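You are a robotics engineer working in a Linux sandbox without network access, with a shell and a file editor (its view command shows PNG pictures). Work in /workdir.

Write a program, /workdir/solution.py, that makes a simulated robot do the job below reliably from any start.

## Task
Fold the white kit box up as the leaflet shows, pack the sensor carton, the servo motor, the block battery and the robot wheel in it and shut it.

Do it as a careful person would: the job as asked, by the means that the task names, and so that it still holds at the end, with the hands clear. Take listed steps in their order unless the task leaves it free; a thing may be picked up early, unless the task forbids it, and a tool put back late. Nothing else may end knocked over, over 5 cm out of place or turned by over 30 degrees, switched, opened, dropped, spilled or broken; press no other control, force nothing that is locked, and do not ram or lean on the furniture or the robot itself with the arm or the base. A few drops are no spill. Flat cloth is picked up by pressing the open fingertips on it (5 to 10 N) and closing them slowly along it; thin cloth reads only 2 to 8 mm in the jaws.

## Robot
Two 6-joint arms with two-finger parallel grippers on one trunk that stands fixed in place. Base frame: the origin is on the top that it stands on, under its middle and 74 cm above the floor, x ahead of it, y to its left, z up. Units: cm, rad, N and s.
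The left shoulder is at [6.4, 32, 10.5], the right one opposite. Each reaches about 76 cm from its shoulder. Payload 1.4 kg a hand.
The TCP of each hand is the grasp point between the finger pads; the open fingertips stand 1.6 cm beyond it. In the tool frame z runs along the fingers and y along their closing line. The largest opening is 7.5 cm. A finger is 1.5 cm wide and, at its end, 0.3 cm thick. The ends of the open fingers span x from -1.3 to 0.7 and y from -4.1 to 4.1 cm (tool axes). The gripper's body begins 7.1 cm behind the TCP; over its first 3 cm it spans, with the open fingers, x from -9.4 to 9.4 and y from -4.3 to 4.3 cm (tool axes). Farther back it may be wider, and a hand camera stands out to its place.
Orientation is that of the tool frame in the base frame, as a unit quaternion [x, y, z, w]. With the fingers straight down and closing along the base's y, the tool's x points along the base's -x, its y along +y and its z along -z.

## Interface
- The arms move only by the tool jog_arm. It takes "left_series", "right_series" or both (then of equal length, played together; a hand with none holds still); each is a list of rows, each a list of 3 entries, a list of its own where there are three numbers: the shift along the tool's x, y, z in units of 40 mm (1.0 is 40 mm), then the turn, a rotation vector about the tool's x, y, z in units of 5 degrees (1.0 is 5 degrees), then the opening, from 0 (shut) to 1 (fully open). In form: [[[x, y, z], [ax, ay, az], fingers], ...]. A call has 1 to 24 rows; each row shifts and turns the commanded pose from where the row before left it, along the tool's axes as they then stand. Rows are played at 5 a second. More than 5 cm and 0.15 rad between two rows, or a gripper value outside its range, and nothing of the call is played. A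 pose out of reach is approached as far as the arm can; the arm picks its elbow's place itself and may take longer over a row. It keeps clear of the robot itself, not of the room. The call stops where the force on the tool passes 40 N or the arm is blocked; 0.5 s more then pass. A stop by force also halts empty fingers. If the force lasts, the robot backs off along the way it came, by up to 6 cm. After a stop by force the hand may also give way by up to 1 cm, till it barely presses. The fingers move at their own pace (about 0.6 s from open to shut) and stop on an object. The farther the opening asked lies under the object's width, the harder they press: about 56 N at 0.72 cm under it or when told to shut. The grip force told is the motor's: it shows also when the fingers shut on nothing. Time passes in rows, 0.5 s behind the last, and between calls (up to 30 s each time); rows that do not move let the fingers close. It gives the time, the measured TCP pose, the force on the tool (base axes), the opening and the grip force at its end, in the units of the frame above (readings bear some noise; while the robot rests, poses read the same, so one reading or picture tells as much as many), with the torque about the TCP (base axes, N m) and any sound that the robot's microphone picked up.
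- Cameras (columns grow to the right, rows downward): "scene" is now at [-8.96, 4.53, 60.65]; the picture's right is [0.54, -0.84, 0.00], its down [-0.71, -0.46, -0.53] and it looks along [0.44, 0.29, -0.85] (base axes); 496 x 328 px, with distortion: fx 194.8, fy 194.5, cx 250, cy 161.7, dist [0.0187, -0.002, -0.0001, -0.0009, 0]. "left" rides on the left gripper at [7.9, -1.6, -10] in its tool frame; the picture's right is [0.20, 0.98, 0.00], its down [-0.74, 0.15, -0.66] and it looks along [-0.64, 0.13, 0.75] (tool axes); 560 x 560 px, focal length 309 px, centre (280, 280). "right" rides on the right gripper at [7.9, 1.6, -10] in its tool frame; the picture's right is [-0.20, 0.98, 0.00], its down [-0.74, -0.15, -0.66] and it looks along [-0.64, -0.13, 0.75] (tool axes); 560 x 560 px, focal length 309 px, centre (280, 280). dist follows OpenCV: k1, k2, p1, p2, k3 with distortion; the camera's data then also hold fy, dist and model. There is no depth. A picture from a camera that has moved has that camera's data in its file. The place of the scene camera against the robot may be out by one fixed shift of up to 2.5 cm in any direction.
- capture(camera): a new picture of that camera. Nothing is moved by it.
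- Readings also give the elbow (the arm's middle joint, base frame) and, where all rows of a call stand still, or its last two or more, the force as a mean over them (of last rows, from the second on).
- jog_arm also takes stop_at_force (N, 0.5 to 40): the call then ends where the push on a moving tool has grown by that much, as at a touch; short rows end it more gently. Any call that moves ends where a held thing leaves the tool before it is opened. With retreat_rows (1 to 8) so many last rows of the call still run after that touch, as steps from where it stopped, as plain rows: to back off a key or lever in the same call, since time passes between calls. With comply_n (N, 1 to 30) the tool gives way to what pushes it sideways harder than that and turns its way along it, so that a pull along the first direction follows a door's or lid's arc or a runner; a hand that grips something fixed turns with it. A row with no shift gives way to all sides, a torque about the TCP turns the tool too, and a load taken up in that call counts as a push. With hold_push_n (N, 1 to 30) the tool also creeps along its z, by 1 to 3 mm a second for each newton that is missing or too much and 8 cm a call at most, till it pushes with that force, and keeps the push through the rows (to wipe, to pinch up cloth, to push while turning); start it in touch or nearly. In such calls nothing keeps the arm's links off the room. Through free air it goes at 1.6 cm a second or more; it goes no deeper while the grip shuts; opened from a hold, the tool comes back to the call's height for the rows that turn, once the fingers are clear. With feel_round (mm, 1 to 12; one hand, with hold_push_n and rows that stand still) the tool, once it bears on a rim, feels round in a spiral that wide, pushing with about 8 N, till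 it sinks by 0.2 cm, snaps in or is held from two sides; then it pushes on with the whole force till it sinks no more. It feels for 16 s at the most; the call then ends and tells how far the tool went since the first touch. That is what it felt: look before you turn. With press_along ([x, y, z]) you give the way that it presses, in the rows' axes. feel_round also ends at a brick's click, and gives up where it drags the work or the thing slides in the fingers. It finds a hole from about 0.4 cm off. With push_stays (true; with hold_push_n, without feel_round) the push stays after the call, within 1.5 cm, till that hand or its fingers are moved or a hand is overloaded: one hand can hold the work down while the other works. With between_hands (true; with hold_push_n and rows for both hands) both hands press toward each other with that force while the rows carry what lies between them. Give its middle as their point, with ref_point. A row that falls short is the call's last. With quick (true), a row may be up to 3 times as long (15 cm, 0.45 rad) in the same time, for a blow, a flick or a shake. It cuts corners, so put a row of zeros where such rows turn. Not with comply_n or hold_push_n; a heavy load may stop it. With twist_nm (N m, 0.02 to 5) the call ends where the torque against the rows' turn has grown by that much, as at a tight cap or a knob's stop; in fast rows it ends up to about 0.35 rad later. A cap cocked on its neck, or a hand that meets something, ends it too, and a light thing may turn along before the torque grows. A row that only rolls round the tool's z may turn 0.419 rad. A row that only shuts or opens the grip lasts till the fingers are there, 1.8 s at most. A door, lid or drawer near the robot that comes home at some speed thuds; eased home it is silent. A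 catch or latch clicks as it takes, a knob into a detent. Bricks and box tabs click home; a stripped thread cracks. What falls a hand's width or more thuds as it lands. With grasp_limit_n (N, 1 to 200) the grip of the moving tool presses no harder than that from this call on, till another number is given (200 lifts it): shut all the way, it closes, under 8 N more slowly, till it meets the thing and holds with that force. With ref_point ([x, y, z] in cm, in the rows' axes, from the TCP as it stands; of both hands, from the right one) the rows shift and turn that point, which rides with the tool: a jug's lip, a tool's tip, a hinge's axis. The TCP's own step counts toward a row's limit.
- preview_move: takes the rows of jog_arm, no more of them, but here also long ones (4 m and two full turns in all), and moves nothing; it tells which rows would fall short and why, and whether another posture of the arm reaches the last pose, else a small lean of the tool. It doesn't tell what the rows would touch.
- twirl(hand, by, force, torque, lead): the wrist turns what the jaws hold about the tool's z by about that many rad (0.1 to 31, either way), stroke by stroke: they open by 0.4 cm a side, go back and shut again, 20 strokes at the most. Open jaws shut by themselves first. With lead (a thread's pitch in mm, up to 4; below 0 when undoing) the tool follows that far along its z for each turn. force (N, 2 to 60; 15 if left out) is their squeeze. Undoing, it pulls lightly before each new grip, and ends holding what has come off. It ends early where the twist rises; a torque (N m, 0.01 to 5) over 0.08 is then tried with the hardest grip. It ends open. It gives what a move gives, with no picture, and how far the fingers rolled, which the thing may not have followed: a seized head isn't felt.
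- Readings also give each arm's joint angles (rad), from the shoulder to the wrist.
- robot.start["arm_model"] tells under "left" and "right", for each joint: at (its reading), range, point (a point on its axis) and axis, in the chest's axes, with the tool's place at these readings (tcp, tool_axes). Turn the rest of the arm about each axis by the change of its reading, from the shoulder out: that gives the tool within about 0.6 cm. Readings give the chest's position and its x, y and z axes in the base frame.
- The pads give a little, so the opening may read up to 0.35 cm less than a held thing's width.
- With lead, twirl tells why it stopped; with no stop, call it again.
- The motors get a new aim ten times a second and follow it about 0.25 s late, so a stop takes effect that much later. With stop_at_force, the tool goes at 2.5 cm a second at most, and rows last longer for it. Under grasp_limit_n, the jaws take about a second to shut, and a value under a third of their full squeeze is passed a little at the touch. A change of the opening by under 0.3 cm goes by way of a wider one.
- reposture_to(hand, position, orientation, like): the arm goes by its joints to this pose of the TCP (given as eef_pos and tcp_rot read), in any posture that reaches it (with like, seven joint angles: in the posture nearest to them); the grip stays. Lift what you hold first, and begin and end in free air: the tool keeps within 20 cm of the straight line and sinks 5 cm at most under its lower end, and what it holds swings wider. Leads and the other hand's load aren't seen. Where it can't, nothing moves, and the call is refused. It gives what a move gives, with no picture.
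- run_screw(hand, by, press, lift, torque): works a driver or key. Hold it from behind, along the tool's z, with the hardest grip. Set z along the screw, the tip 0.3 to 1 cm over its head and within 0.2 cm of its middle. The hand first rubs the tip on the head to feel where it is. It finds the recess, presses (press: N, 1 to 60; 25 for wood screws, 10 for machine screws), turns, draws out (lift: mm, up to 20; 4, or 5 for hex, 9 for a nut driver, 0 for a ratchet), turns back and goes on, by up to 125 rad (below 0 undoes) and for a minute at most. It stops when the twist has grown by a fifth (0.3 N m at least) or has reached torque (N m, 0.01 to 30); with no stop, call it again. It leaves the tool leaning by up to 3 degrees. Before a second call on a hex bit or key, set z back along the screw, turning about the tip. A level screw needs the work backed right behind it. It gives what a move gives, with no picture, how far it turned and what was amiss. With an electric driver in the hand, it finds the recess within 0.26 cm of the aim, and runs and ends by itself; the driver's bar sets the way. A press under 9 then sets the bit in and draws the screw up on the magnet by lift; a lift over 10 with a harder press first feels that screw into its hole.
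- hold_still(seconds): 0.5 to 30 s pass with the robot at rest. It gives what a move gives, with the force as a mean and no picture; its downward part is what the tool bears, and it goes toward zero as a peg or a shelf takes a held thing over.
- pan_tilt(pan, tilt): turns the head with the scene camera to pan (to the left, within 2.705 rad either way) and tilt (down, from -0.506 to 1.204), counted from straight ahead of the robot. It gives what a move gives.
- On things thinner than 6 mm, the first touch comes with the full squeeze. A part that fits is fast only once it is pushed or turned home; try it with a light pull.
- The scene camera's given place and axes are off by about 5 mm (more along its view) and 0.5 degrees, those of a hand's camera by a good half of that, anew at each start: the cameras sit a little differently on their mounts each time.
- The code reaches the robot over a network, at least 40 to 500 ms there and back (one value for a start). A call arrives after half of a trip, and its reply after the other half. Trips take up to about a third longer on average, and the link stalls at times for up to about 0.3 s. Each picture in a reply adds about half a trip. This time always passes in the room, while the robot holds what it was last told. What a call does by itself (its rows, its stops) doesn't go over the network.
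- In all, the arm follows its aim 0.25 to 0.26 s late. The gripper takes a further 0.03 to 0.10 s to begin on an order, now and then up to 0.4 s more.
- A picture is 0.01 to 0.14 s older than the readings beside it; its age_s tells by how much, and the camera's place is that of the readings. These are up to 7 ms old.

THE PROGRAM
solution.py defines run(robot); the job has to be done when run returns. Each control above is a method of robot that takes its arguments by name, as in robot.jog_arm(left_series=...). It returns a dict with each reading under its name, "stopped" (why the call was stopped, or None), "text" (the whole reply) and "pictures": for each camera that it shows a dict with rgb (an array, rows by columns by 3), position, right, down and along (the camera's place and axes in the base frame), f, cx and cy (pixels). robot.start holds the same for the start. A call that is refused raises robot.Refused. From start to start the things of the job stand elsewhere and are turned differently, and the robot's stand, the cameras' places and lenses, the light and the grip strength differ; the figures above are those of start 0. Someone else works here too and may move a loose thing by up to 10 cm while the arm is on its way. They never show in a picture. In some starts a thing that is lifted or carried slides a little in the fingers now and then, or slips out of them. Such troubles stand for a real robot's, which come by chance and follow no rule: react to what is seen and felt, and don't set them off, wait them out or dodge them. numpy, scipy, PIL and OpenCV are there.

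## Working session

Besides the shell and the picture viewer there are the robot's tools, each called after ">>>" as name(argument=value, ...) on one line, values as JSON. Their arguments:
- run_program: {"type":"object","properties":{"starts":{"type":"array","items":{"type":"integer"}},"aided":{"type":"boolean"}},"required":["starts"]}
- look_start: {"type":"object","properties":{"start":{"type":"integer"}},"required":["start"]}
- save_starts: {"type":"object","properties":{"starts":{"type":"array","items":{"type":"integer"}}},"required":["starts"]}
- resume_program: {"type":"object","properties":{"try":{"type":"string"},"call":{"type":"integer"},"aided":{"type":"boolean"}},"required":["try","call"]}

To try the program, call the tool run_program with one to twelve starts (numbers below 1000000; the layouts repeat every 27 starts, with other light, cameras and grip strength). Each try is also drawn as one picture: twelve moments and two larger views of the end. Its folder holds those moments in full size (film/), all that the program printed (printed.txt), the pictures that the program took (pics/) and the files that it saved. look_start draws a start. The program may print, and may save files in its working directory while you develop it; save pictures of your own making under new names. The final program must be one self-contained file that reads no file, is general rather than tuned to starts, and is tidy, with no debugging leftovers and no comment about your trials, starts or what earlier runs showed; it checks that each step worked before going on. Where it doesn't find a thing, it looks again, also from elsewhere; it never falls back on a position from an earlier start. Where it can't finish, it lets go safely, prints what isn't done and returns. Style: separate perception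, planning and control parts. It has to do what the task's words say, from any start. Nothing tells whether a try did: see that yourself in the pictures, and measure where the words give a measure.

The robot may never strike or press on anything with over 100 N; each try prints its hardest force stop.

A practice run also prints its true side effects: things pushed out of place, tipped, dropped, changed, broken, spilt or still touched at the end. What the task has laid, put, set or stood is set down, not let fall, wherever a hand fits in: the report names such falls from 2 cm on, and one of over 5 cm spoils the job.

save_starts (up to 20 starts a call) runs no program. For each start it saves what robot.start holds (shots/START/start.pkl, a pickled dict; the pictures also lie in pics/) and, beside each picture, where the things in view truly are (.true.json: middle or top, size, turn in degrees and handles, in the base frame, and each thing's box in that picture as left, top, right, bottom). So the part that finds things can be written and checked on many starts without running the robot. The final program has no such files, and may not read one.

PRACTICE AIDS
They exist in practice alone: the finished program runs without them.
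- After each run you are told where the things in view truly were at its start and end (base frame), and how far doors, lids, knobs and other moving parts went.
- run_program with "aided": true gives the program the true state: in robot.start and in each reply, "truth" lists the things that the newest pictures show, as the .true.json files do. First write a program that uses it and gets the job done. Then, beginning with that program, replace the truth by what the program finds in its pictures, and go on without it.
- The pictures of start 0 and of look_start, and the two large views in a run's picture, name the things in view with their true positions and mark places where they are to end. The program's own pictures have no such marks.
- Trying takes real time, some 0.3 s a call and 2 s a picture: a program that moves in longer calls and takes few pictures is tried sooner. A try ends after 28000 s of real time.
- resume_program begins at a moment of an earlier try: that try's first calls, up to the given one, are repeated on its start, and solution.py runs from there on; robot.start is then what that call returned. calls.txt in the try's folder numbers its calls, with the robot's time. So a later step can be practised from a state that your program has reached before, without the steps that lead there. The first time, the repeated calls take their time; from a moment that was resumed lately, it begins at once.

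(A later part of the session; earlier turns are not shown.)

```bash
cd /workdir; python3 - <<'E'
s=open('src/b_track.py').read()
s=s.replace("[[0.62, -3.87, 1.6], [0.62, 3.87, 1.6]]","[[0.56, -3.96, 1.55], [0.56, 3.96, 1.55]]")
s=s.replace("""        self.angles = {name: 0.0 for name in HINGES}
""","""        self.camera_seat = {hand: np.zeros(3) for hand in HANDS}
        self.angles = {name: 0.0 for name in HINGES}
""")
s=s.replace("return foot + x[12:15] + lean @ (wrist + R @ WRIST_TO_TCP - foot), lean @ R","return foot + x[12:15] + lean @ (wrist + R @ (WRIST_TO_TCP - self.camera_seat[hand]) - foot), lean @ R")
s=s.replace("""        wrist, R = foot + (p - R @ WRIST_TO_TCP - foot - x[12:15]) @ lean, lean.T @ R @ from_rotvec(x[9:12]).T
""","""        wrist = foot + (p - R @ (WRIST_TO_TCP - self.camera_seat[hand]) - foot - x[12:15]) @ lean
        R = lean.T @ R @ from_rotvec(x[9:12]).T
""")
s=s.replace("""        view.position, view.axes = true_p + true_R @ R.T @ (view.position - p), true_R @ R.T @ view.axes
""","""        view.position = true_p + true_R @ ((view.position - p) @ R + self.camera_seat[hand])
        view.axes = true_R @ R.T @ view.axes
""")
open('src/b_track.py','w').write(s)
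E
cat > src/d_control.py <<'E'


# ======================================================================================================
# Control
# ======================================================================================================

class Stop:
    """One stop of a hand's path: a point of the tool, its place, the tool's axes and the opening.

    With a force, the arm is aimed so far beyond the place that the point presses with that force.
    """

    def __init__(self, place, axes, opening, point=None, force=(0, 0, 0)):
        self.place, self.axes, self.opening = np.array(place, float), axes, opening
        self.point = fingertip(0, 0) if point is None else point
        self.force = np.array(force, float)

    @property
    def tcp(self):
        return self.place - self.axes @ self.point

    def but(self, **changes):
        return Stop(**{**vars(self), **changes})

    def shifted(self, by):
        return self.but(place=self.place + by)

    def seen_from(self, origin, heading):
        return self.but(place=origin + heading @ self.place, axes=heading @ self.axes, force=heading @ self.force)


def between(a, b, step=1.0, twist=0.1):
    """Stops along the straight way from a to b, without a."""
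    start, w = a.tcp + a.axes @ b.point, to_rotvec(b.axes @ a.axes.T)
    n = int(np.ceil(max(np.linalg.norm(b.place - start) / step, np.linalg.norm(w) / twist,
                        abs(b.opening - a.opening) / 2.5, np.linalg.norm(b.force - a.force) / 5, 1)))
    return [Stop(start + t * (b.place - start), from_rotvec(t * w) @ a.axes, a.opening + t * (b.opening - a.opening),
                 b.point, a.force + t * (b.force - a.force)) for t in np.arange(1, n + 1) / n]


def through(stops, step=1.0, twist=0.1):
    return [stop for a, b in zip(stops, stops[1:]) for stop in between(a, b, step, twist)]


class Blocked(Exception):
    pass


class Arms:
    """Drives both arms to true poses, making up for the give and the friction of their joints."""

    def __init__(self, robot, estimate):
        self.robot, self.estimate, self.reading, self.sounds = robot, estimate, robot.start, []
        self.aim = {hand: self.joints(hand) for hand in HANDS}
        self.goal = dict(self.aim)
        self.lead = {hand: np.zeros(6) for hand in HANDS}
        self.opening = {hand: min(self.width(hand), FULL_OPENING) for hand in HANDS}
        self.grip_limit = {hand: 200 for hand in HANDS}

    def read_pose(self, hand):
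        return np.array(self.reading[hand + '_eef_pos']), Rotation.from_quat(self.reading[hand + '_tcp_rot']).as_matrix()

    def joints(self, hand):
        return inverse(hand, *self.read_pose(hand))[0]

    def width(self, hand):
        return float(self.reading[hand + '_gripper_width'])

    def pose(self, hand):
        return self.estimate.true_pose(hand, self.joints(hand))

    def push(self, hand, at):
        """The force that the hand exerts at a place, give or take the joints' friction."""
        J = jacobian(hand, self.joints(hand), at)[:3] / 100
        weights = 1 / (JOINT_LAG * JOINT_STIFFNESS)
        torques = (self.aim[hand] - self.joints(hand)) * JOINT_STIFFNESS
        return np.linalg.lstsq(J.T * weights[:, None], torques * weights, rcond=None)[0]

    def aims_for(self, hand, stops):
        aims = []
        for stop in stops:
            q = self.estimate.joints_for(hand, stop.tcp, stop.axes)
            self.lead[hand] = np.clip(self.lead[hand] + 3 * (q - self.goal[hand]), -JOINT_LAG, JOINT_LAG)
            self.goal[hand] = q
            load = jacobian(hand, q, stop.place)[:3].T @ stop.force / 100
            aims.append((q + self.lead[hand] + load / JOINT_STIFFNESS, stop.opening))
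        return aims

    def follow(self, paths, grip_limit=None):
        """Plays a path of stops, five a second, for one hand or for both together."""
        self.play({hand: self.aims_for(hand, stops) for hand, stops in paths.items()}, grip_limit)

    def travel(self, hand, waypoints, opening):
        """Goes through free air by way of these joint angles."""
        self.lead[hand] = np.clip(3 * (waypoints[-1] - ([self.goal[hand]] + waypoints)[-2]), -JOINT_LAG, JOINT_LAG)
        self.goal[hand] = waypoints[-1]
        self.play({hand: [(q, opening) for q in waypoints[:-1] + [waypoints[-1] + self.lead[hand]]]})

    def settle(self, hand, tolerance=0.12):
        """Works off what the joints' friction has left between the hand and its last stop."""
        for _ in range(3):
            error = self.goal[hand] - self.joints(hand)
            each = jacobian(hand, self.goal[hand], forward(hand, self.goal[hand])[0])[:3] * error
            if np.linalg.norm(each.sum(1)) < tolerance:
                return
            pulling = self.aim[hand] - self.joints(hand)
            lead = np.where(pulling * error > 0, np.clip(pulling, -1.5 * JOINT_LAG, 1.5 * JOINT_LAG), 0)
            lead = np.sign(error) * np.maximum(abs(lead), JOINT_LAG)
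            self.lead[hand] = np.where(np.linalg.norm(each, axis=0) > tolerance / 3, lead, self.aim[hand] - self.goal[hand])
            self.play({hand: [(self.goal[hand] + self.lead[hand], self.opening[hand])]})

    def rows_for(self, hand, aims):
        poses = [forward(hand, q) for q in [self.aim[hand]] + [q for q, _ in aims]]
        return [[((b - a) @ R / 4).tolist(), (to_rotvec(R.T @ S) / np.radians(5)).tolist(), float(np.clip(opening / FULL_OPENING, 0, 1))]
                for (a, R), (b, S), (_, opening) in zip(poses, poses[1:], aims)]

    def play(self, aims, grip_limit=None):
        count = max(map(len, aims.values()))
        last, fine = dict(self.aim), {hand: [] for hand in aims}
        for i in range(count):
            step = {hand: path[min(i, len(path) - 1)] for hand, path in aims.items()}
            n = max(rows_needed(hand, last[hand], q) for hand, (q, _) in step.items())
            for hand, (q, opening) in step.items():
                fine[hand] += [(last[hand] + (q - last[hand]) * (k + 1) / n, opening) for k in range(n)]
                last[hand] = q
        for i in range(0, max(map(len, fine.values())), 24):
            part = {hand: path[i:i + 24] for hand, path in fine.items()}
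            options = {hand + '_series': self.rows_for(hand, path) for hand, path in part.items()}
            if grip_limit is not None:
                options['grasp_limit_n'] = grip_limit
            self.reading = self.robot.jog_arm(**options)
            self.sounds += [str(value) for key, value in self.reading.items() if 'sound' in key]
            for hand, path in part.items():
                self.aim[hand], self.opening[hand] = path[-1]
                if self.reading['stopped']:
                    self.aim[hand] = self.goal[hand] = self.joints(hand)
            if self.reading['stopped']:
                raise Blocked(self.reading['stopped'])

    def wait(self, seconds):
        self.reading = self.robot.hold_still(seconds=seconds)


def rows_needed(hand, a, b):
    for n in itertools.count(1):
        p, R = forward(hand, np.linspace(a, b, n + 1))
        cosines = (np.einsum('nij,nij->n', R[1:], R[:-1]) - 1) / 2
        if np.linalg.norm(np.diff(p, axis=0), axis=1).max() < 4.5 and cosines.min() > np.cos(0.145):
            return n
E
cat > dev/harness.py <<'E'


# ---------------------------------------------------------------- development harness
import pickle
np.set_printoptions(precision=2, suppress=True, linewidth=170)
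RESUME = None
CAMERA_PLACE = {h: np.array([7.9, -1.6 * SIDE[h], -10]) for h in HANDS}
CAMERA_AXES = {h: Rotation.from_matrix(np.array([[0.2 * s, 0.98, 0], [-0.74, 0.15 * s, -0.66], [-0.64, 0.13 * s, 0.75]]).T).as_matrix() for h, s in SIDE.items()}
SHORT = {'bottom': 'b', 'front wall': 'FW', 'wall top': 'WT', 'inner wall': 'IW', 'back wall': 'BW', 'lid': 'LID', 'flap': 'FL'}
TRUE = {'front wall': 'front wall', 'wall top': 'wall top', 'inner wall': 'inner wall', 'back wall': 'back wall', 'lid': 'lid', 'flap': 'lid flap'}
for s_, n_ in ((1, 'right'), (-1, 'left')):
    for k_, t_, a_ in (('side', 'side', 'S'), ('front ear', 'front ear', 'fe'), ('back ear', 'back ear', 'be'), ('wing', 'lid wing', 'W')):
        TRUE[k_, s_] = n_ + ' ' + t_; SHORT[k_, s_] = a_ + '+-'[s_ < 0]

class Rec:
    def __init__(self, robot):
        self.r = robot; self.start = robot.start; self.Refused = robot.Refused; self.log = [('start', {}, dict(robot.start))]; self.states = {}
    def __getattr__(self, n):
        def f(**k):
            out = getattr(self.r, n)(**k); self.log.append((n, k, dict(out)))
            for key in out:
                if 'out of reach' in key or 'sound' in key: print('  !', key, out[key])
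            return out
        return f

class Dev:
    def __init__(self, robot, sim=None):
        self.robot = robot; self.sim = sim; self.E = Estimate(); self.arms = Arms(robot, self.E); self.mem = {}; self.ims = []; self.truth = {}
        if RESUME:
            st = pickle.loads(bytes.fromhex(RESUME)); vars(self.E).update(st['E']); vars(self.arms).update(st['arms']); self.mem = st['mem']
        elif sim: self.look('left')
        else:
            b = self.things()['white kit box']; self.E.place_box([*b['centre'][:2], np.radians(b['yaw'] - 90)], .5, .02)
    def mark(self, name):
        if self.sim: return
        self.robot.states[name] = (len(self.robot.log) - 1, pickle.dumps(dict(E={k: v for k, v in vars(self.E).items() if k != 'last_fit'}, mem=self.mem,
            arms={k: v for k, v in vars(self.arms).items() if k not in ('robot', 'estimate', 'reading')})))
    def things(self): return {t['name'].replace('white kit box ', ''): t for t in self.robot.log[-1][2].get('truth', [])}
    def true_angles(self):
        if self.sim: A = self.sim.angles(); return {k: A[v] for k, v in TRUE.items()}
        T = self.things(); return {k: T[v]['now'] for k, v in TRUE.items() if v in T}
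    def look(self, hand):
        if self.sim:
            o, B = self.sim.true_box(); self.E.place_box([*o[:2], np.arctan2(B[1, 0], B[0, 0])], .1, .01); self.E.angles.update(self.true_angles()); return True
        v = View(self.robot.capture(camera=hand)['pictures'][hand]); q = self.arms.joints(hand)
        self.E.correct(v, hand, q); hide_own_hand(v, *self.arms.pose(hand), self.arms.width(hand)); self.view = v
        self.E.angles.update(self.true_angles()); ok = self.E.fit_box(v, hand, q); f = self.E.last_fit
        print('  look', hand[0], ok, f and (int(f['matched'].sum()), len(f['matched']), f['x'][:3], np.degrees(f['x'][3:6])))
        return ok
    def base(self, stop): return stop.seen_from(self.E.origin, self.E.heading)
    def here(self, hand):
        p, R = self.E.true_pose(hand, self.arms.goal[hand]); B = self.E.heading
        return Stop((p - self.E.origin) @ B, B.T @ R, self.arms.opening[hand], np.zeros(3))
    def tip(self, hand, finger=0):
        p, R = self.arms.pose(hand); return (p + R @ fingertip(finger, self.arms.width(hand)) - self.E.origin) @ self.E.heading
    def check(self, hand, stops):
        m = min(inverse(hand, s.tcp, s.axes)[1] for s in map(self.base, stops))
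        if m < 0.03: print('  MARGIN', hand, round(m, 2))
    def go(self, hand, stops, step=1.0, twist=0.1, limit=None):
        self.check(hand, stops); last = self.mem.get(hand) or None
        self.arms.follow({hand: [self.base(s) for s in through([self.here(hand).but(force=self.mem.get(hand + 'F', np.zeros(3)))] + stops, step, twist)]}, limit)
        self.mem[hand + 'F'] = stops[-1].force
    def fly(self, hand, stop):
        self.check(hand, [stop]); s = self.base(stop); self.arms.travel(hand, [self.E.joints_for(hand, s.tcp, s.axes)], stop.opening); self.mem[hand + 'F'] = np.zeros(3)
    def park(self, hand): self.arms.travel(hand, [np.array([-.2, -.1, 1.6, 1.2, 1.57, 0])], 7.5)
    def say(self, tag, hand=None, finger=0, view=None):
        out = '%-9s t%.0f ' % (tag, self.arms.reading['time'])
        if hand:
            t = self.tip(hand, finger); out += '%s tip %s F %s w %.2f ' % (hand[0], t, (self.arms.push(hand, self.E.origin + self.E.heading @ t) @ self.E.heading).round(0), self.arms.width(hand))
        out += ' '.join('%s%.0f' % (SHORT[k] + '=', a) for k, a in self.true_angles().items() if abs(a) > 0.7)
        if self.sim:
            o, B = self.sim.true_box(); out += ' box %s %.0f' % ((o - self.E.origin) @ self.E.heading, np.degrees(to_rotvec(B @ self.E.heading.T)[2]))
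            if self.sim.hits: out += ' HITS %s' % self.sim.hits; self.sim.hits = {}
            if view: self.ims.append(self.sim.render(*view, label=tag))
        elif 'white kit box' in self.things(): b = self.things()['white kit box']; out += ' box %s %s t%s' % (b['centre'], b['yaw'], b['tilt'])
        print(out)
    def orient(self, hand, stops, flips=(1, -1)):
        """Of a list of alternatives (lists of stops), the one with the best margin."""
        return max(stops, key=lambda alt: min(inverse(hand, s.tcp, s.axes)[1] for s in map(self.base, alt)))
    def calibrate(self, hand, count=6):
        rng = np.random.default_rng(1); q = rng.uniform([-1.4, -.6, .9, -.3, .6, -1.9], [1.5, 1., 2.5, 1.45, 2.5, 1.9], (300000, 6)); p, R = forward(hand, q)
        eye = p + R @ CAMERA_PLACE[hand]; t = np.einsum('nij,ni->nj', R @ CAMERA_AXES[hand], self.E.origin - eye)
        ok = (p[:, 2] > 6) & (p[:, 2] < 14) & (R[:, 2, 2] < -.6) & (p[:, 0] > 14) & (p[:, 0] < 36) & (eye[:, 0] > 12) & (t[:, 2] > 5) & (abs(t[:, 0] / t[:, 2]) < .3) & (abs(t[:, 1] / t[:, 2] + .4) < .2) & (np.linalg.norm(t, axis=1) < 32)
        q, eye = q[ok][:150], eye[ok][:150]; H = [self.E.observation(hand, a, b) for a, b in zip(q, eye)]; P = self.E.covariance; N = np.diag(self.E.PICTURE_SPREAD ** 2) * 2
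        T = np.vstack([self.E.observation(hand, a, forward(hand, a)[0])[:3] for a in q]); T = T.T @ T; chosen = []
        for _ in range(count):
            after = [P - P @ h.T @ np.linalg.solve(h @ P @ h.T + N, h @ P) for h in H]; i = int(np.argmin([(T * a).sum() for a in after])); P = after[i]; chosen.append(q[i])
        greys = []
        for a in sorted(chosen, key=lambda a: a[5]):
            self.arms.travel(hand, [a], 7.5); self.look(hand); greys.append(self.view.rgb.mean(2).astype(np.float32))
        v = View(self.robot.log[-1][2]['pictures'][hand]); e = camera_seat_error(np.percentile(greys, 70, axis=0).astype(np.float32), v, *self.arms.read_pose(hand)); print('seat', e)
        if e is not None: self.E.camera_seat[hand] = e

def run(robot):
    rec = Rec(robot)
    try: main(Dev(rec))
    finally:
        pickle.dump(rec.log, open('log.pkl', 'wb')); pickle.dump(rec.states, open('states.pkl', 'wb')); print('.' * 2500)
E
cat > mk.sh <<'E'
#!/bin/bash
cat src/[a-d]_*.py dev/harness.py "$@" > solution.py; python3 -m py_compile solution.py
E
cat > tools/resume.py <<'E'
# usage: resume.py RUNDIR MARK -> patches solution.py with the state at that mark
import sys,pickle,glob
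d=glob.glob(f'/workdir/runs/{sys.argv[1]}*')[0]; k,st=pickle.load(open(d+'/states.pkl','rb'))[sys.argv[2]]
total=len(open(d+'/calls.txt').read().strip().split('\n')); n=len(pickle.load(open(d+'/log.pkl','rb')))-1
s=open('/workdir/solution.py').read().replace('RESUME = None','RESUME = %r'%st.hex(),1)
open('/workdir/solution.py','w').write(s); print('try',d.split('/')[-1],'call',total-n+k)
E
cat > mim/go.py <<'E'
# usage: go.py exp/file.py [python kwargs for Sim]
import sys,glob,traceback; sys.path[:0]=['/workdir/mim','/workdir/tools']
from sim import Sim; from mont import mont
src=''.join(open(f).read() for f in sorted(glob.glob('/workdir/src/[a-d]_*.py'))+['/workdir/dev/harness.py']+sys.argv[1].split(','))
open('/tmp/mimsrc.py','w').write(src); exec(compile(src,'/tmp/mimsrc.py','exec'))
for kw in sys.argv[2:] or ['']:
    kw=eval('dict(%s)'%kw); ARG=kw.pop('arg',None); sim=Sim(**{**globals().get('SIM',{}),**kw}); d=Dev(Rec(sim),sim); print('---',kw,ARG)
    try: main(d)
    except Exception: traceback.print_exc(limit=-2)
if d.ims: mont(d.ims,'/workdir/view/a.png',4,labels=['']*99)
E
cat > exp/p1.py <<'E'
SIM=dict(box=(25.6,-11.7,101))
def lean(out, deg): return -Z*np.cos(np.radians(deg))-out*np.sin(np.radians(deg))
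def pinch_lift(d,h,anchor,out,reach,hinge,press=18,squeeze=9,flip=None,view=None):
    """anchor: point on the card; out: direction to the edge; reach: distance anchor-edge; hinge: distance anchor-hinge"""
    def mk(f):
        st=lambda deg,w,F=0,z=0: Stop(anchor+z*Z,frame(lean(out,deg),out*f),w,fingertip(-f,w),-F*Z)
        return st
    f=flip or max((1,-1),key=lambda f:min(inverse(h,s.tcp,s.axes)[1] for s in map(d.base,[mk(f)(0,7.5),mk(f)(-35,5)]))); st=mk(f)
    w0=min(7.5,reach+1)
    d.fly(h,st(2,w0,z=4)); d.go(h,[st(2,w0,z=.5)]); d.arms.settle(h); d.look(h)
    d.go(h,[st(3,w0),st(5,w0,press*.6)]); d.say('down',h,-f,view); d.say('',h,f)
    L=reach-hinge
    d.go(h,[st(5,reach,press*.6).but(opening=0)]*5,limit=squeeze); d.say('pinch',h,-f,view)
    for th in (10,25,45,65):
        e=np.array([hinge+L*np.cos(np.radians(th)),L*np.sin(np.radians(th))])
        d.go(h,[st(-np.degrees(np.arctan2(e[1],e[0])),np.linalg.norm(e),press).but(opening=0)],twist=.04); d.say('th%d'%th,h,-f,view)
    return st,f
def main(d):
    h='right' if d.E.origin[1]<0 else 'left'
    if not d.sim and not RESUME:
        for k in (OTHER[h],h):
            d.park(OTHER[k]); d.calibrate(k)
        d.mark('cal')
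    d.park(OTHER[h])
    for s in (1,-1):
        st,f=pinch_lift(d,h,np.array([0,6.3*s,.3]),Y*s,6.54,1.85,view=(0,10,(0,8*s,4),26))
        a=d.here(h); d.go(h,[a.shifted(Z*.3).but(opening=7.5)]*2,limit=200); d.go(h,[a.shifted(Z*6+Y*s*2).but(opening=7.5)]); d.say('free',h); d.look(h)
E
python3 mim/go.py exp/p1.py
```

```text
--- {} None
down      t7 r tip [-0.06  6.27  0.54] F [ -0.  -0. -12.] w 7.47  box [ 0. -0. -0.] -0
          t7 r tip [-0.07 13.72  0.02] F [ -0.   3. -13.] w 7.47  box [ 0. -0. -0.] -0
pinch     t9 r tip [-0.01  8.07  0.3 ] F [  1.  -1. -11.] w 5.02  box [ 0.05  0.25 -0.  ] 0
th10      t11 r tip [-0.01  8.11  0.33] F [  1.  -1. -16.] w 4.93 S+=14 box [ 0.05  0.24 -0.  ] 0
th25      t13 r tip [-0.    8.14  0.37] F [  1.  -2. -13.] w 4.83 S+=25 box [ 0.05  0.24 -0.  ] 0
th45      t15 r tip [0.14 8.04 0.44] F [  1.  -5. -11.] w 4.39 S+=35 box [ 0.08 -0.27 -0.  ] -0
th65      t17 r tip [0.25 7.32 0.63] F [  0.  -5. -13.] w 4.18 S+=48 box [ 0.12 -1.06 -0.  ] -0
free      t20 r tip [ 0.03 10.23  8.44] F [-0. -0. -0.] w 7.50 S+=24 fe+=-1 box [ 0.14 -1.51 -0.  ] -1
down      t25 r tip [-0.12 -6.49  0.43] F [  0.   1. -12.] w 7.46 S+=24 fe+=-1 box [ 0.  0. -0.] 0
          t25 r tip [ -0.15 -13.94   0.01] F [ -0.  -4. -18.] w 7.46 S+=24 fe+=-1 box [ 0.  0. -0.] 0
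pinch     t27 r tip [-0.05 -7.82  0.29] F [ -0.   3. -16.] w 5.34 S+=24 fe+=-1 box [ 0.06 -0.32 -0.  ] -0
th10      t29 r tip [-0.05 -7.85  0.33] F [ -0.   1. -17.] w 5.25 S+=24 fe+=-1 S-=15 box [ 0.06 -0.31 -0.  ] -0
th25      t30 r tip [-0.05 -7.87  0.37] F [ -0.   1. -15.] w 5.14 S+=24 fe+=-1 S-=27 box [ 0.05 -0.31 -0.  ] -0
th45      t32 r tip [ 0.01 -7.87  0.41] F [ 1. -1. -9.] w -0.08 S+=24 fe+=-1 S-=17 box [ 0.03  0.11 -0.  ] 0
th65      t34 r tip [ 0.02 -7.82  0.46] F [ 2.  4. -7.] w -0.09 S+=24 fe+=-1 S-=17 box [ 0.03  0.11 -0.  ] 0
  MARGIN right 0.01
free      t38 r tip [  0.   -10.18   8.36] F [ 0. -0.  1.] w 7.50 S+=24 fe+=-1 S-=17 box [-0.1   0.78 -0.  ] 1
```

```bash
cd /workdir; cat > exp/p1.py <<'E'
SIM=dict(box=(25.6,-11.7,101))
def lean(out, deg): return -Z*np.cos(np.radians(deg))+out*np.sin(np.radians(deg))
def pinch_lift(d,h,anchor,out,reach,hinge,press=18,squeeze=9,view=None):
    def mk(f):
        def st(deg,w,F=0,z=0,share=0):
            R=frame(lean(out,deg),out*f); off=np.array([0,f*w*share,0])
            return Stop(anchor+z*Z+R@off,R,w,fingertip(-f,w)+off,-F*Z)
        return st
    f=max((1,-1),key=lambda f:min(inverse(h,s.tcp,s.axes)[1] for s in map(d.base,[mk(f)(0,7.5),mk(f)(35,5)]))); st=mk(f)
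    w0=min(7.5,reach+.5)
    d.fly(h,st(-2,w0,z=4)); d.go(h,[st(-2.3,w0,z=.5)]); d.arms.settle(h); d.look(h)
    d.go(h,[st(-2.3,w0),st(-2.3,w0,press,share=.2)]); d.say('down',h,-f,view); d.say('',h,f); d.look(h)
    L=reach-hinge
    d.go(h,[st(-2.3,reach,press,share=.2).but(opening=0)]*5,limit=squeeze); d.say('pinch',h,-f,view); d.look(h)
    for th in (10,25,45,65):
        e=np.array([hinge+L*np.cos(np.radians(th)),L*np.sin(np.radians(th))-.3])
        d.go(h,[st(np.degrees(np.arctan2(e[1],e[0])),np.linalg.norm(e),press).but(opening=0)],twist=.04); d.say('th%d'%th,h,-f,view)
    d.look(h)
    return st,f
def main(d):
    h='right' if d.E.origin[1]<0 else 'left'
    if not d.sim and not RESUME:
        for k in (OTHER[h],h):
            d.park(OTHER[k]); d.calibrate(k)
        d.mark('cal')
    d.park(OTHER[h])
    for s in (1,-1):
        st,f=pinch_lift(d,h,np.array([0,5.9*s,.3]),Y*s,6.94,2.25,view=(0,10,(0,8*s,4),26))
        a=d.here(h); d.go(h,[a.shifted(Z*.3).but(opening=7.5)]*2,limit=200); d.go(h,[a.shifted(Z*6+Y*s*2).but(opening=7.5)]); d.say('free',h); d.E.box_may_have_moved(.5,.02); d.look(h)
E
python3 mim/go.py exp/p1.py; ./mk.sh exp/p1.py
```

```text
--- {} None
down      t7 r tip [-0.07  5.9   0.3 ] F [  0.  -2. -21.] w 7.42  box [-0. -0. -0.] -0
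          t7 r tip [-0.07 13.32  0.01] F [  0.   4. -18.] w 7.42  box [-0. -0. -0.] -0
pinch     t9 r tip [-0.05  6.16  0.3 ] F [  1.  -2. -18.] w 6.77  box [ 0.01  0.09 -0.  ] 0
th10      t11 r tip [-0.06  6.09  0.31] F [  0.   0. -18.] w 6.72 S+=10 box [ 0. -0. -0.] -0
th25      t12 r tip [-0.05  6.13  0.35] F [  0.   0. -17.] w 6.53 S+=25 fe+=-1 box [ 0. -0. -0.] -0
th45      t14 r tip [0.05 6.21 0.39] F [ -1.   4. -15.] w 1.47 S+=22 box [ 0.02 -0.27 -0.  ] -0
th65      t16 r tip [0.03 6.22 0.43] F [ -0.   4. -12.] w -0.08 S+=22 fe+=-1 box [ 0.01 -0.26 -0.  ] -0
free      t20 r tip [-0.02 10.3   8.28] F [-0. -0. -0.] w 7.50 S+=22 fe+=-1 box [ 0.03 -0.17 -0.  ] -0
down      t25 r tip [-0.13 -5.94  0.3 ] F [  0.   2. -19.] w 7.44 S+=22 fe+=-1 box [ 0.  0. -0.] 0
          t25 r tip [ -0.11 -13.38   0.01] F [ -0.  -5. -20.] w 7.44 S+=22 fe+=-1 box [ 0.  0. -0.] 0
pinch     t27 r tip [-0.12 -6.28  0.29] F [ -0.   3. -22.] w 6.63 S+=22 fe+=-1 box [ 0.01 -0.07 -0.  ] -0
th10      t28 r tip [-0.12 -6.25  0.31] F [ -0.  -0. -18.] w 6.56 S+=22 fe+=-1 S-=10 box [ 0.  0. -0.] 0
th25      t29 r tip [-0.12 -6.31  0.35] F [ -0.  -0. -18.] w 6.35 S+=22 fe+=-1 S-=25 fe-=-1 box [ 0.  0. -0.] 0
th45      t31 r tip [-0.01 -6.44  0.4 ] F [  1.  -2. -14.] w 2.67 S+=22 fe+=-1 be+=-1 S-=22 box [ 0.01  0.31 -0.  ] 0
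th65      t33 r tip [ 0.   -6.46  0.44] F [  2.  -1. -10.] w -0.08 S+=22 fe+=-1 be+=-1 S-=22 fe-=-1 box [ 0.01  0.31 -0.  ] 0
free      t37 r tip [ -0.01 -10.32   8.24] F [0. 0. 1.] w 7.50 S+=22 fe+=-1 be+=-1 S-=22 fe-=-1 box [-0.06  0.21 -0.  ] 0
```

>>> run_program(starts=[6,20,12], aided=true)

```text
start 6: the program crashed; ended at 52 s after 26 calls; force stops 1, the hardest at 40 N; side effects: kit box right dust is still touched; picture: runs/013_start6/film.png
truly, at the start (base frame, cm): white kit box middle [25.6, -11.7, 0.2], turned 101.0 degrees; sensor carton middle [29.9, 18.9, 1.3], turned -109.0 degrees; white kit box inside top [25.5, -11.7, 0.3], turned 101.0 degrees; servo motor middle [21.8, 22.3, 1.4], turned -118.0 degrees; block battery middle [25.2, 30.4, 1.3], turned -107.0 degrees; robot wheel middle [33.1, 27.1, 1.3], turned -113.0 degrees; white kit box left front ear middle [36.8, -20.2, 0.2], turned to -0.0 degrees (shut 90.0, open 0.0); kit tray middle [27.5, 24.6, 0.6], turned -113.0 degrees; white kit box left side middle [27.7, -22.0, 0.2], turned to -0.0 degrees (shut 90.0, open 0.0); white kit box front wall middle [34.5, -9.9, 0.2], turned to -0.0 degrees (shut 90.0, open 0.0); white kit box wall top middle [37.1, -9.4, 0.2], turned to -0.0 degrees (shut 90.0, open 0.0); white kit box inner wall middle [39.7, -8.9, 0.2], turned to 0.0 degrees (shut 90.0, open 0.0); white kit box left back ear middle [18.9, -23.8, 0.2], turned to 0.0 degrees (shut 90.0, open 0.0); white kit box back wall middle [16.8, -13.5, 0.2], turned to -0.0 degrees (shut 90.0, open 0.0); white kit box right front ear middle [32.6, 0.4, 0.2], turned to -0.0 degrees (shut 90.0, open 0.0); white kit box left lid wing middle [10.1, -24.5, 0.2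], turned to 0.0 degrees (shut 90.0, open 0.0)
truly, at the end (base frame, cm): white kit box middle [26.2, -12.4, 0.2], turned 101.0 degrees; sensor carton middle [29.9, 18.9, 1.3], turned -109.0 degrees; white kit box inside top [26.1, -12.5, 0.3], turned 101.0 degrees; servo motor middle [21.8, 22.3, 1.4], turned -118.0 degrees; block battery middle [25.2, 30.4, 1.3], turned -107.0 degrees; robot wheel middle [33.1, 27.1, 1.3], turned -113.0 degrees; white kit box lid middle [9.1, -15.9, 0.2], turned to 0.0 degrees (shut 90.0, open 0.0); white kit box lid flap middle [1.2, -17.5, 0.2], turned to 0.3 degrees (shut 90.0, open 0.0); white kit box right lid wing middle [6.9, -6.7, 0.2], turned to -0.1 degrees (shut 90.0, open 0.0); white kit box left lid wing middle [10.7, -25.2, 0.2], turned to 0.3 degrees (shut 90.0, open 0.0); white kit box back wall middle [17.4, -14.2, 0.2], turned to -0.0 degrees (shut 90.0, open 0.0); white kit box right back ear middle [15.4, -3.9, 0.2], turned to 0.1 degrees (shut 90.0, open 0.0); white kit box left back ear middle [19.5, -24.5, 0.2], turned to 0.1 degrees (shut 90.0, open 0.0); white kit box right side middle [24.2, -2.1, 0.2], turned to 0.0 degrees (shut 90.0, open 0.0); kit tray middle [27.5, 24.6, 0.6], turned -113.0 degrees; white kit box left side middle [28.3, -22.7, 0.2], turned to 0.0 degrees (shut 90.0, open 0.0)
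truly, parts that move: white kit box left front ear turns from 90 (shut) to 0 (open) degrees: -0 at the start, -0 to -0 on the way, -0 at the end; white kit box left side turns from 90 (shut) to 0 (open) degrees: -0 at the start, -0 to -0 on the way, 0 at the end; white kit box front wall turns from 90 (shut) to 0 (open) degrees: -0 at the start, -0 to -0 on the way, -0 at the end; white kit box wall top turns from 90 (shut) to 0 (open) degrees: -0 at the start, -0 to -0 on the way, -0 at the end; white kit box inner wall turns from 90 (shut) to 0 (open) degrees: 0 at the start, 0 to 0 on the way, 0 at the end; white kit box left back ear turns from 90 (shut) to 0 (open) degrees: 0 at the start, 0 to 0.1 on the way, 0.1 at the end; white kit box back wall turns from 90 (shut) to 0 (open) degrees: -0 at the start, -0 to -0 on the way, -0 at the end; white kit box right front ear turns from 90 (shut) to 0 (open) degrees: -0 at the start, -0 to -0 on the way, -0 at the end
.......................................................................................................................................................................................................................................................................................................................................................................................................................................................................................................................................................................................................................................................................................................................................................................................................................................................................................................................................................................................................................................................................................................................................................................................................................................................................................................................................................................................................
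Traceback (most recent call last):
  File "solution.py", line 756, in run
    try: main(Dev(rec))
         ~~~~^^^^^^^^^^
  File "solution.py", line 782, in main
    d.park(OTHER[k]); d.calibrate(k)
                      ~~~~~~~~~~~^^^
  File "solution.py", line 750, in calibrate
    self.arms.travel(hand, [a], 7.5); self.look(hand); greys.append(self.view.rgb.mean(2).astype(np.float32))
    ~~~~~~~~~~~~~~~~^^^^^^^^^^^^^^^^
  File "solution.py", line 608, in travel
    self.play({hand: [(q, opening) for q in waypoints[:-1] + [waypoints[-1] + self.lead[hand]]]})
    ~~~~~~~~~^^^^^^^^^^^^^^^^^^^^^^^^^^^^^^^^^^^^^^^^^^^^^^^^^^^^^^^^^^^^^^^^^^^^^^^^^^^^^^^^^^^^
  File "solution.py", line 649, in play
    raise Blocked(self.reading['stopped'])
<run_path>.Blocked: stopped in row 11 (right hand): the force on the tool passed its limit at 40 N (the readings are from after the stop); the commanded pose is now the measured one

start 20: the program crashed; ended at 58 s after 29 calls; force stops 1, the hardest at 45 N; side effects: none; picture: runs/013_start20/film.png
truly, at the start (base frame, cm): white kit box middle [27.1, 13.8, 0.2], turned 90.0 degrees; sensor carton middle [15.9, 43.0, 1.3], turned -154.0 degrees; white kit box inside top [26.9, 13.8, 0.3], turned 90.0 degrees; servo motor middle [12.6, 51.1, 1.4], turned -163.0 degrees; block battery middle [20.7, 54.5, 1.3], turned -152.0 degrees; robot wheel middle [24.0, 46.5, 1.3], turned -158.0 degrees; kit tray middle [18.3, 48.7, 0.6], turned -158.0 degrees; white kit box left front ear middle [36.3, 3.2, 0.2], turned to -0.0 degrees (shut 90.0, open 0.0); white kit box left side middle [27.0, 3.3, 0.2], turned to -0.0 degrees (shut 90.0, open 0.0); white kit box left back ear middle [18.1, 3.3, 0.2],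 turned to 0.0 degrees (shut 90.0, open 0.0); white kit box right lid wing middle [9.3, 23.3, 0.2], turned to 0.0 degrees (shut 90.0, open 0.0); white kit box wall top middle [38.8, 13.7, 0.2], turned to -0.0 degrees (shut 90.0, open 0.0); white kit box inner wall middle [41.4, 13.7, 0.2], turned to -0.0 degrees (shut 90.0, open 0.0)
truly, at the end (base frame, cm): white kit box middle [26.4, 15.9, 0.2], turned 89.0 degrees; white kit box inside top [26.3, 15.9, 0.3], turned 89.0 degrees; servo motor middle [12.6, 51.1, 1.4], turned -163.0 degrees; robot wheel middle [24.0, 46.5, 1.3], turned -158.0 degrees; white kit box right side middle [26.6, 26.4, 0.2], turned to -0.0 degrees (shut 90.0, open 0.0); white kit box right back ear middle [17.6, 26.5, 0.2], turned to 0.6 degrees (shut 90.0, open 0.0); white kit box right front ear middle [35.8, 26.2, 0.2], turned to 0.5 degrees (shut 90.0, open 0.0); white kit box back wall middle [17.4, 16.0, 0.2], turned to 0.0 degrees (shut 90.0, open 0.0); white kit box front wall middle [35.5, 15.7, 0.2], turned to 0.4 degrees (shut 90.0, open 0.0); white kit box wall top middle [38.2, 15.7, 0.2], turned to 0.0 degrees (shut 90.0, open 0.0); white kit box inner wall middle [40.8, 15.6, 0.2], turned to -0.0 degrees (shut 90.0, open 0.0); white kit box right lid wing middle [8.8, 25.6, 0.2], turned to 0.0 degrees (shut 90.0, open 0.0); white kit box left side middle [26.3, 5.3, 0.2], turned to 0.2 degrees (shut 90.0, open 0.0); white kit box lid middle [8.9, 16.1, 0.2], turned to -0.0 degrees (shut 90.0, open 0.0); white kit box left back ear middle [17.3, 5.5, 0.2], turned to 0.1 degrees (shut 90.0, open 0.0); white kit box left front ear middle [35.5, 5.2, 0.2], turned to 0.3 degrees (shut 90.0, open 0.0)
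truly, parts that move: white kit box left front ear turns from 90 (shut) to 0 (open) degrees: -0 at the start, -0 to 0.3 on the way, 0.3 at the end; white kit box left side turns from 90 (shut) to 0 (open) degrees: -0 at the start, -0 to 0.2 on the way, 0.2 at the end; white kit box left back ear turns from 90 (shut) to 0 (open) degrees: 0 at the start, 0 to 0.1 on the way, 0.1 at the end; white kit box right lid wing turns from 90 (shut) to 0 (open) degrees: 0 at the start, 0 to 0 on the way, 0 at the end; white kit box wall top turns from 90 (shut) to 0 (open) degrees: -0 at the start, -0 to -0 on the way, 0 at the end; white kit box inner wall turns from 90 (shut) to 0 (open) degrees: -0 at the start, -0 to -0 on the way, -0 at the end; white kit box right front ear turns from 90 (shut) to 0 (open) degrees: -0 at the start, -0 to 0.5 on the way, 0.5 at the end; white kit box right side turns from 90 (shut) to 0 (open) degrees: -0 at the start, -0 to 0.2 on the way, -0 at the end
.........................................................................................................................................................................................................................................................................................................................................................................................................................................................................................................................................................................................................................................................................................................................................................................................................................................................................................................................................................................................
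Traceback (most recent call last):
  File "solution.py", line 756, in run
    try: main(Dev(rec))
         ~~~~^^^^^^^^^^
  File "solution.py", line 786, in main
    st,f=pinch_lift(d,h,np.array([0,5.9*s,.3]),Y*s,6.94,2.25,view=(0,10,(0,8*s,4),26))
         ~~~~~~~~~~^^^^^^^^^^^^^^^^^^^^^^^^^^^^^^^^^^^^^^^^^^^^^^^^^^^^^^^^^^^^^^^^^^^
  File "solution.py", line 769, in pinch_lift
    d.fly(h,st(-2,w0,z=4)); d.go(h,[st(-2.3,w0,z=.5)]); d.arms.settle(h); d.look(h)
    ~~~~~^^^^^^^^^^^^^^^^^
  File "solution.py", line 724, in fly
    self.check(hand, [stop]); s = self.base(stop); self.arms.travel(hand, [self.E.joints_for(hand, s.tcp, s.axes)], stop.opening); self.mem[hand + 'F'] = np.zeros(3)
                                                   ~~~~~~~~~~~~~~~~^^^^^^^^^^^^^^^^^^^^^^^^^^^^^^^^^^^^^^^^^^^^^^^^^^^^^^^^^^^^^^
  File "solution.py", line 608, in travel
    self.play({hand: [(q, opening) for q in waypoints[:-1] + [waypoints[-1] + self.lead[hand]]]})
    ~~~~~~~~~^^^^^^^^^^^^^^^^^^^^^^^^^^^^^^^^^^^^^^^^^^^^^^^^^^^^^^^^^^^^^^^^^^^^^^^^^^^^^^^^^^^^
  File "solution.py", line 649, in play
    raise Blocked(self.reading['stopped'])
<run_path>.Blocked: stopped in row 5 (left hand): the force on the tool passed its limit at 45 N (the readings are from after the stop); the commanded pose is now the measured one

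start 12: the program ran to its end; ended at 106 s after 63 calls; force stops 0; side effects: none; picture: runs/013_start12/film.png
truly, at the start (base frame, cm): white kit box middle [25.2, -14.5, 0.2], turned 77.0 degrees; sensor carton middle [27.2, 21.4, 1.3], turned 3.0 degrees; white kit box inside top [25.0, -14.5, 0.3], turned 77.0 degrees; servo motor middle [27.0, 12.6, 1.4], turned -6.0 degrees; block battery middle [18.2, 12.7, 1.3], turned 5.0 degrees; robot wheel middle [18.4, 21.3, 1.3], turned -1.0 degrees; white kit box left front ear middle [31.8, -26.8, 0.2], turned to -0.0 degrees (shut 90.0, open 0.0); white kit box inner wall middle [39.2, -17.7, 0.2], turned to -0.0 degrees (shut 90.0, open 0.0); white kit box wall top middle [36.6, -17.1, 0.2], turned to -0.0 degrees (shut 90.0, open 0.0); white kit box front wall middle [34.0, -16.5, 0.2], turned to -0.0 degrees (shut 90.0, open 0.0); white kit box left side middle [22.8, -24.7, 0.2], turned to -0.0 degrees (shut 90.0, open 0.0); kit tray middle [22.7, 17.0, 0.6], turned -1.0 degrees; white kit box right front ear middle [36.5, -6.3, 0.2], turned to -0.0 degrees (shut 90.0, open 0.0); white kit box left back ear middle [14.1, -22.7, 0.2], turned to 0.0 degrees (shut 90.0, open 0.0); white kit box right side middle [27.5, -4.3, 0.2], turned to -0.0 degrees (shut 90.0, open 0.0); white kit box back wall middle [16.4, -12.5, 0.2], turned to -0.0 degrees (shut 90.0, open 0.0)
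truly, at the end (base frame, cm): white kit box middle [26.2, -18.5, 0.2], turned 76.0 degrees; sensor carton middle [27.2, 21.4, 1.3], turned 3.0 degrees; white kit box inside top [26.0, -18.4, 0.3], turned 76.0 degrees; servo motor middle [27.0, 12.6, 1.4], turned -6.0 degrees; block battery middle [18.2, 12.7, 1.3], turned 5.0 degrees; robot wheel middle [18.4, 21.3, 1.3], turned -1.0 degrees; white kit box left side middle [23.7, -28.7, 0.2], turned to 0.2 degrees (shut 90.0, open 0.0); white kit box left back ear middle [15.0, -26.5, 0.2], turned to 0.1 degrees (shut 90.0, open 0.0); white kit box left front ear middle [32.6, -30.9, 0.2], turned to 0.3 degrees (shut 90.0, open 0.0); white kit box back wall middle [17.5, -16.3, 0.2], turned to 0.0 degrees (shut 90.0, open 0.0); white kit box front wall middle [35.0, -20.7, 0.2], turned to 0.1 degrees (shut 90.0, open 0.0); white kit box wall top middle [37.6, -21.3, 0.2], turned to -0.0 degrees (shut 90.0, open 0.0); white kit box inner wall middle [40.2, -22.0, 0.2], turned to -0.0 degrees (shut 90.0, open 0.0); white kit box left lid wing middle [6.6, -23.3, 0.2], turned to 0.1 degrees (shut 90.0, open 0.0); white kit box right side middle [28.8, -8.3, 0.2], turned to 0.2 degrees (shut 90.0, open 0.0); white kit box lid middle [9.2, -14.2, 0.2], turned to -0.0 degrees (shut 90.0, open 0.0)
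truly, parts that move: white kit box left front ear turns from 90 (shut) to 0 (open) degrees: -0 at the start, -0 to 0.3 on the way, 0.3 at the end; white kit box inner wall turns from 90 (shut) to 0 (open) degrees: -0 at the start, -0 to -0 on the way, -0 at the end; white kit box wall top turns from 90 (shut) to 0 (open) degrees: -0 at the start, -0 to -0 on the way, -0 at the end; white kit box front wall turns from 90 (shut) to 0 (open) degrees: -0 at the start, -0 to 0.6 on the way, 0.1 at the end; white kit box left side turns from 90 (shut) to 0 (open) degrees: -0 at the start, -0 to 0.2 on the way, 0.2 at the end; white kit box right front ear turns from 90 (shut) to 0 (open) degrees: -0 at the start, -0 to 0.7 on the way, 0.3 at the end; white kit box left back ear turns from 90 (shut) to 0 (open) degrees: 0 at the start, 0 to 0.1 on the way, 0.1 at the end; white kit box right side turns from 90 (shut) to 0 (open) degrees: -0 at the start, -0.3 to 0.2 on the way, 0.2 at the end
....................................................................................................................................................................................................................................................................................................................................................................................................................................................................................................................................................................................................................................................................................................................................................................................................................................................................................................................................................................................................................................................................................................................................................................................................................................................................................................................................................................................................................................................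...............................................................................................................................................................................................................................................................................................................................................................................................................................................................................................................................................................................................................................................................................................................................................................................................................................................................................................................................................................................................................................................................................................................................................
```

```bash
cd /workdir; grep -v '^\.\.\.\.' runs/013_start12/printed.txt | cut -c1-170; python3 tools/mont.py view/a.png 4 0.8 $(ls runs/013_start12/pics/*.png | tail -10 | head -4)
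```

```text
  look l True (277, 298, array([ 0.57,  0.99, -1.09]), array([2.38, 0.94, 2.59]))
  look l True (370, 394, array([ 0.44, -0.56,  0.61]), array([ 0.96,  0.49, -0.08]))
  look l True (359, 384, array([ 0.16,  0.45, -0.14]), array([ 0.43,  0.19, -0.05]))
  look l True (275, 306, array([-0.  ,  0.14,  0.08]), array([ 0.12,  0.04, -0.18]))
  look l True (266, 282, array([ 0.01,  0.14, -0.07]), array([ 0.02,  0.17, -0.18]))
  look l True (205, 225, array([ 0.04,  0.07, -0.06]), array([0.06, 0.2 , 0.19]))
seat [-0.27  0.33  0.29]
  look r True (321, 332, array([ 0.52,  0.47, -0.47]), array([ 0.82, -1.91,  2.17]))
  look r True (275, 276, array([ 0.01, -0.21, -0.08]), array([-0.37, -0.74, -0.51]))
  look r True (241, 241, array([-0.05, -0.45, -0.13]), array([-0.34, -0.17, -0.2 ]))
  ! right hand out of reach, approached as far as the arm can row 20 (row 20: the arm would meet the robot's body; short by 0.4 cm and 0.105 rad)
  look r True (313, 342, array([ 0.24, -0.19, -0.16]), array([-0.18,  0.28,  0.37]))
  look r True (233, 240, array([ 0.04, -0.04, -0.04]), array([-0.5 ,  0.14, -0.53]))
  look r True (223, 227, array([ 0.08,  0.08, -0.1 ]), array([ 0.04, -0.37, -0.22]))
seat [-0.2  -0.07  0.23]
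  look r True (206, 208, array([-0.15, -0.08,  0.03]), array([-0.29,  0.08,  0.11]))
down      t67 r tip [-2.88  5.54  0.42] F [  0.  -2. -21.] w 7.45 be+=2 box [25.2, -14.5, 0.2] 77.0 t0
          t67 r tip [-4.43 12.79 -0.26] F [ 5.  2. -0.] w 7.45 be+=2 box [25.2, -14.5, 0.2] 77.0 t0
  look r True (194, 199, array([-0.08, -0.05,  0.38]), array([ 0.22, -0.09,  0.16]))
pinch     t69 r tip [-3.36  8.34  0.17] F [ 3. -1. -9.] w 4.54 be+=2 box [25.1, -14.5, 0.2] 77.0 t0
  look r True (160, 167, array([-0.19, -0.01,  0.16]), array([0.  , 0.04, 0.16]))
th10      t72 r tip [-3.48  8.74  0.26] F [ 3.  0. -2.] w 2.27 be+=2 box [25.2, -14.5, 0.2] 77.0 t0
th25      t73 r tip [-3.46  8.85  0.22] F [ 4. -3.  8.] w 0.00 be+=2 box [25.2, -14.3, 0.2] 77.0 t0
th45      t76 r tip [-3.43  8.74  0.2 ] F [  8. -16.  21.] w 0.00 be+=2 box [25.2, -14.3, 0.2] 77.0 t0
th65      t78 r tip [-2.79  7.7   0.18] F [  8. -25.  20.] w 0.00 be+=1 box [25.6, -15.4, 0.2] 77.0 t0
  look r False (0, 69, array([ 0.,  0., -0.]), array([0., 0., 0.]))
free      t82 r tip [-4.43  9.89  6.47] F [ 11. -26.  38.] w 7.45 be+=1 box [25.8, -17.2, 0.2] 77.0 t0
  look r True (107, 109, array([-1.28,  2.34, -0.04]), array([ 0.02,  0.04, -0.08]))
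  look r True (141, 144, array([0.05, 0.12, 0.06]), array([-0.06,  0.15,  0.55]))
down      t91 r tip [ 0.39 -5.71  0.13] F [  0.   3. -11.] w 7.44  box [25.8, -17.2, 0.2] 77.0 t0
          t91 r tip [  1.83 -13.     0.37] F [ -2.  -5. -30.] w 7.44  box [25.8, -17.2, 0.2] 77.0 t0
  look r True (131, 141, array([-0.01,  0.1 ,  0.11]), array([0.3 , 0.1 , 0.24]))
pinch     t94 r tip [ 0.63 -6.26  0.16] F [ -0.   1. -12.] w 4.57  box [25.9, -17.6, 0.2] 77.0 t0
  look r True (151, 155, array([-0.14,  0.31,  0.04]), array([0.43, 0.11, 0.36]))
th10      t96 r tip [ 0.93 -6.94  0.22] F [ -1.  -2. -14.] w 2.30  box [26.0, -18.0, 0.2] 76.0 t0
th25      t97 r tip [ 1.31 -7.96  0.32] F [ -3.  -4. -21.] w 0.00  box [26.2, -19.0, 0.2] 76.0 t0
th45      t100 r tip [ 1.22 -7.74  0.41] F [ -4.  -7. -24.] w 0.00 be+=1 box [26.2, -19.0, 0.2] 76.0 t0
th65      t102 r tip [ 1.31 -7.    0.44] F [ -5. -13. -27.] w 0.00 be+=1 box [26.3, -18.8, 0.2] 76.0 t0
  look r True (47, 53, array([-0.01,  0.09, -0.16]), array([0.22, 0.12, 0.06]))
  MARGIN right -0.02
free      t106 r tip [ 0.44 -9.42  8.48] F [ -5. -26. -26.] w 7.46  box [26.2, -18.5, 0.2] 76.0 t0
  look r True (88, 88, array([-0.53,  1.14, -0.03]), array([0.04, 0.04, 0.29]))
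```

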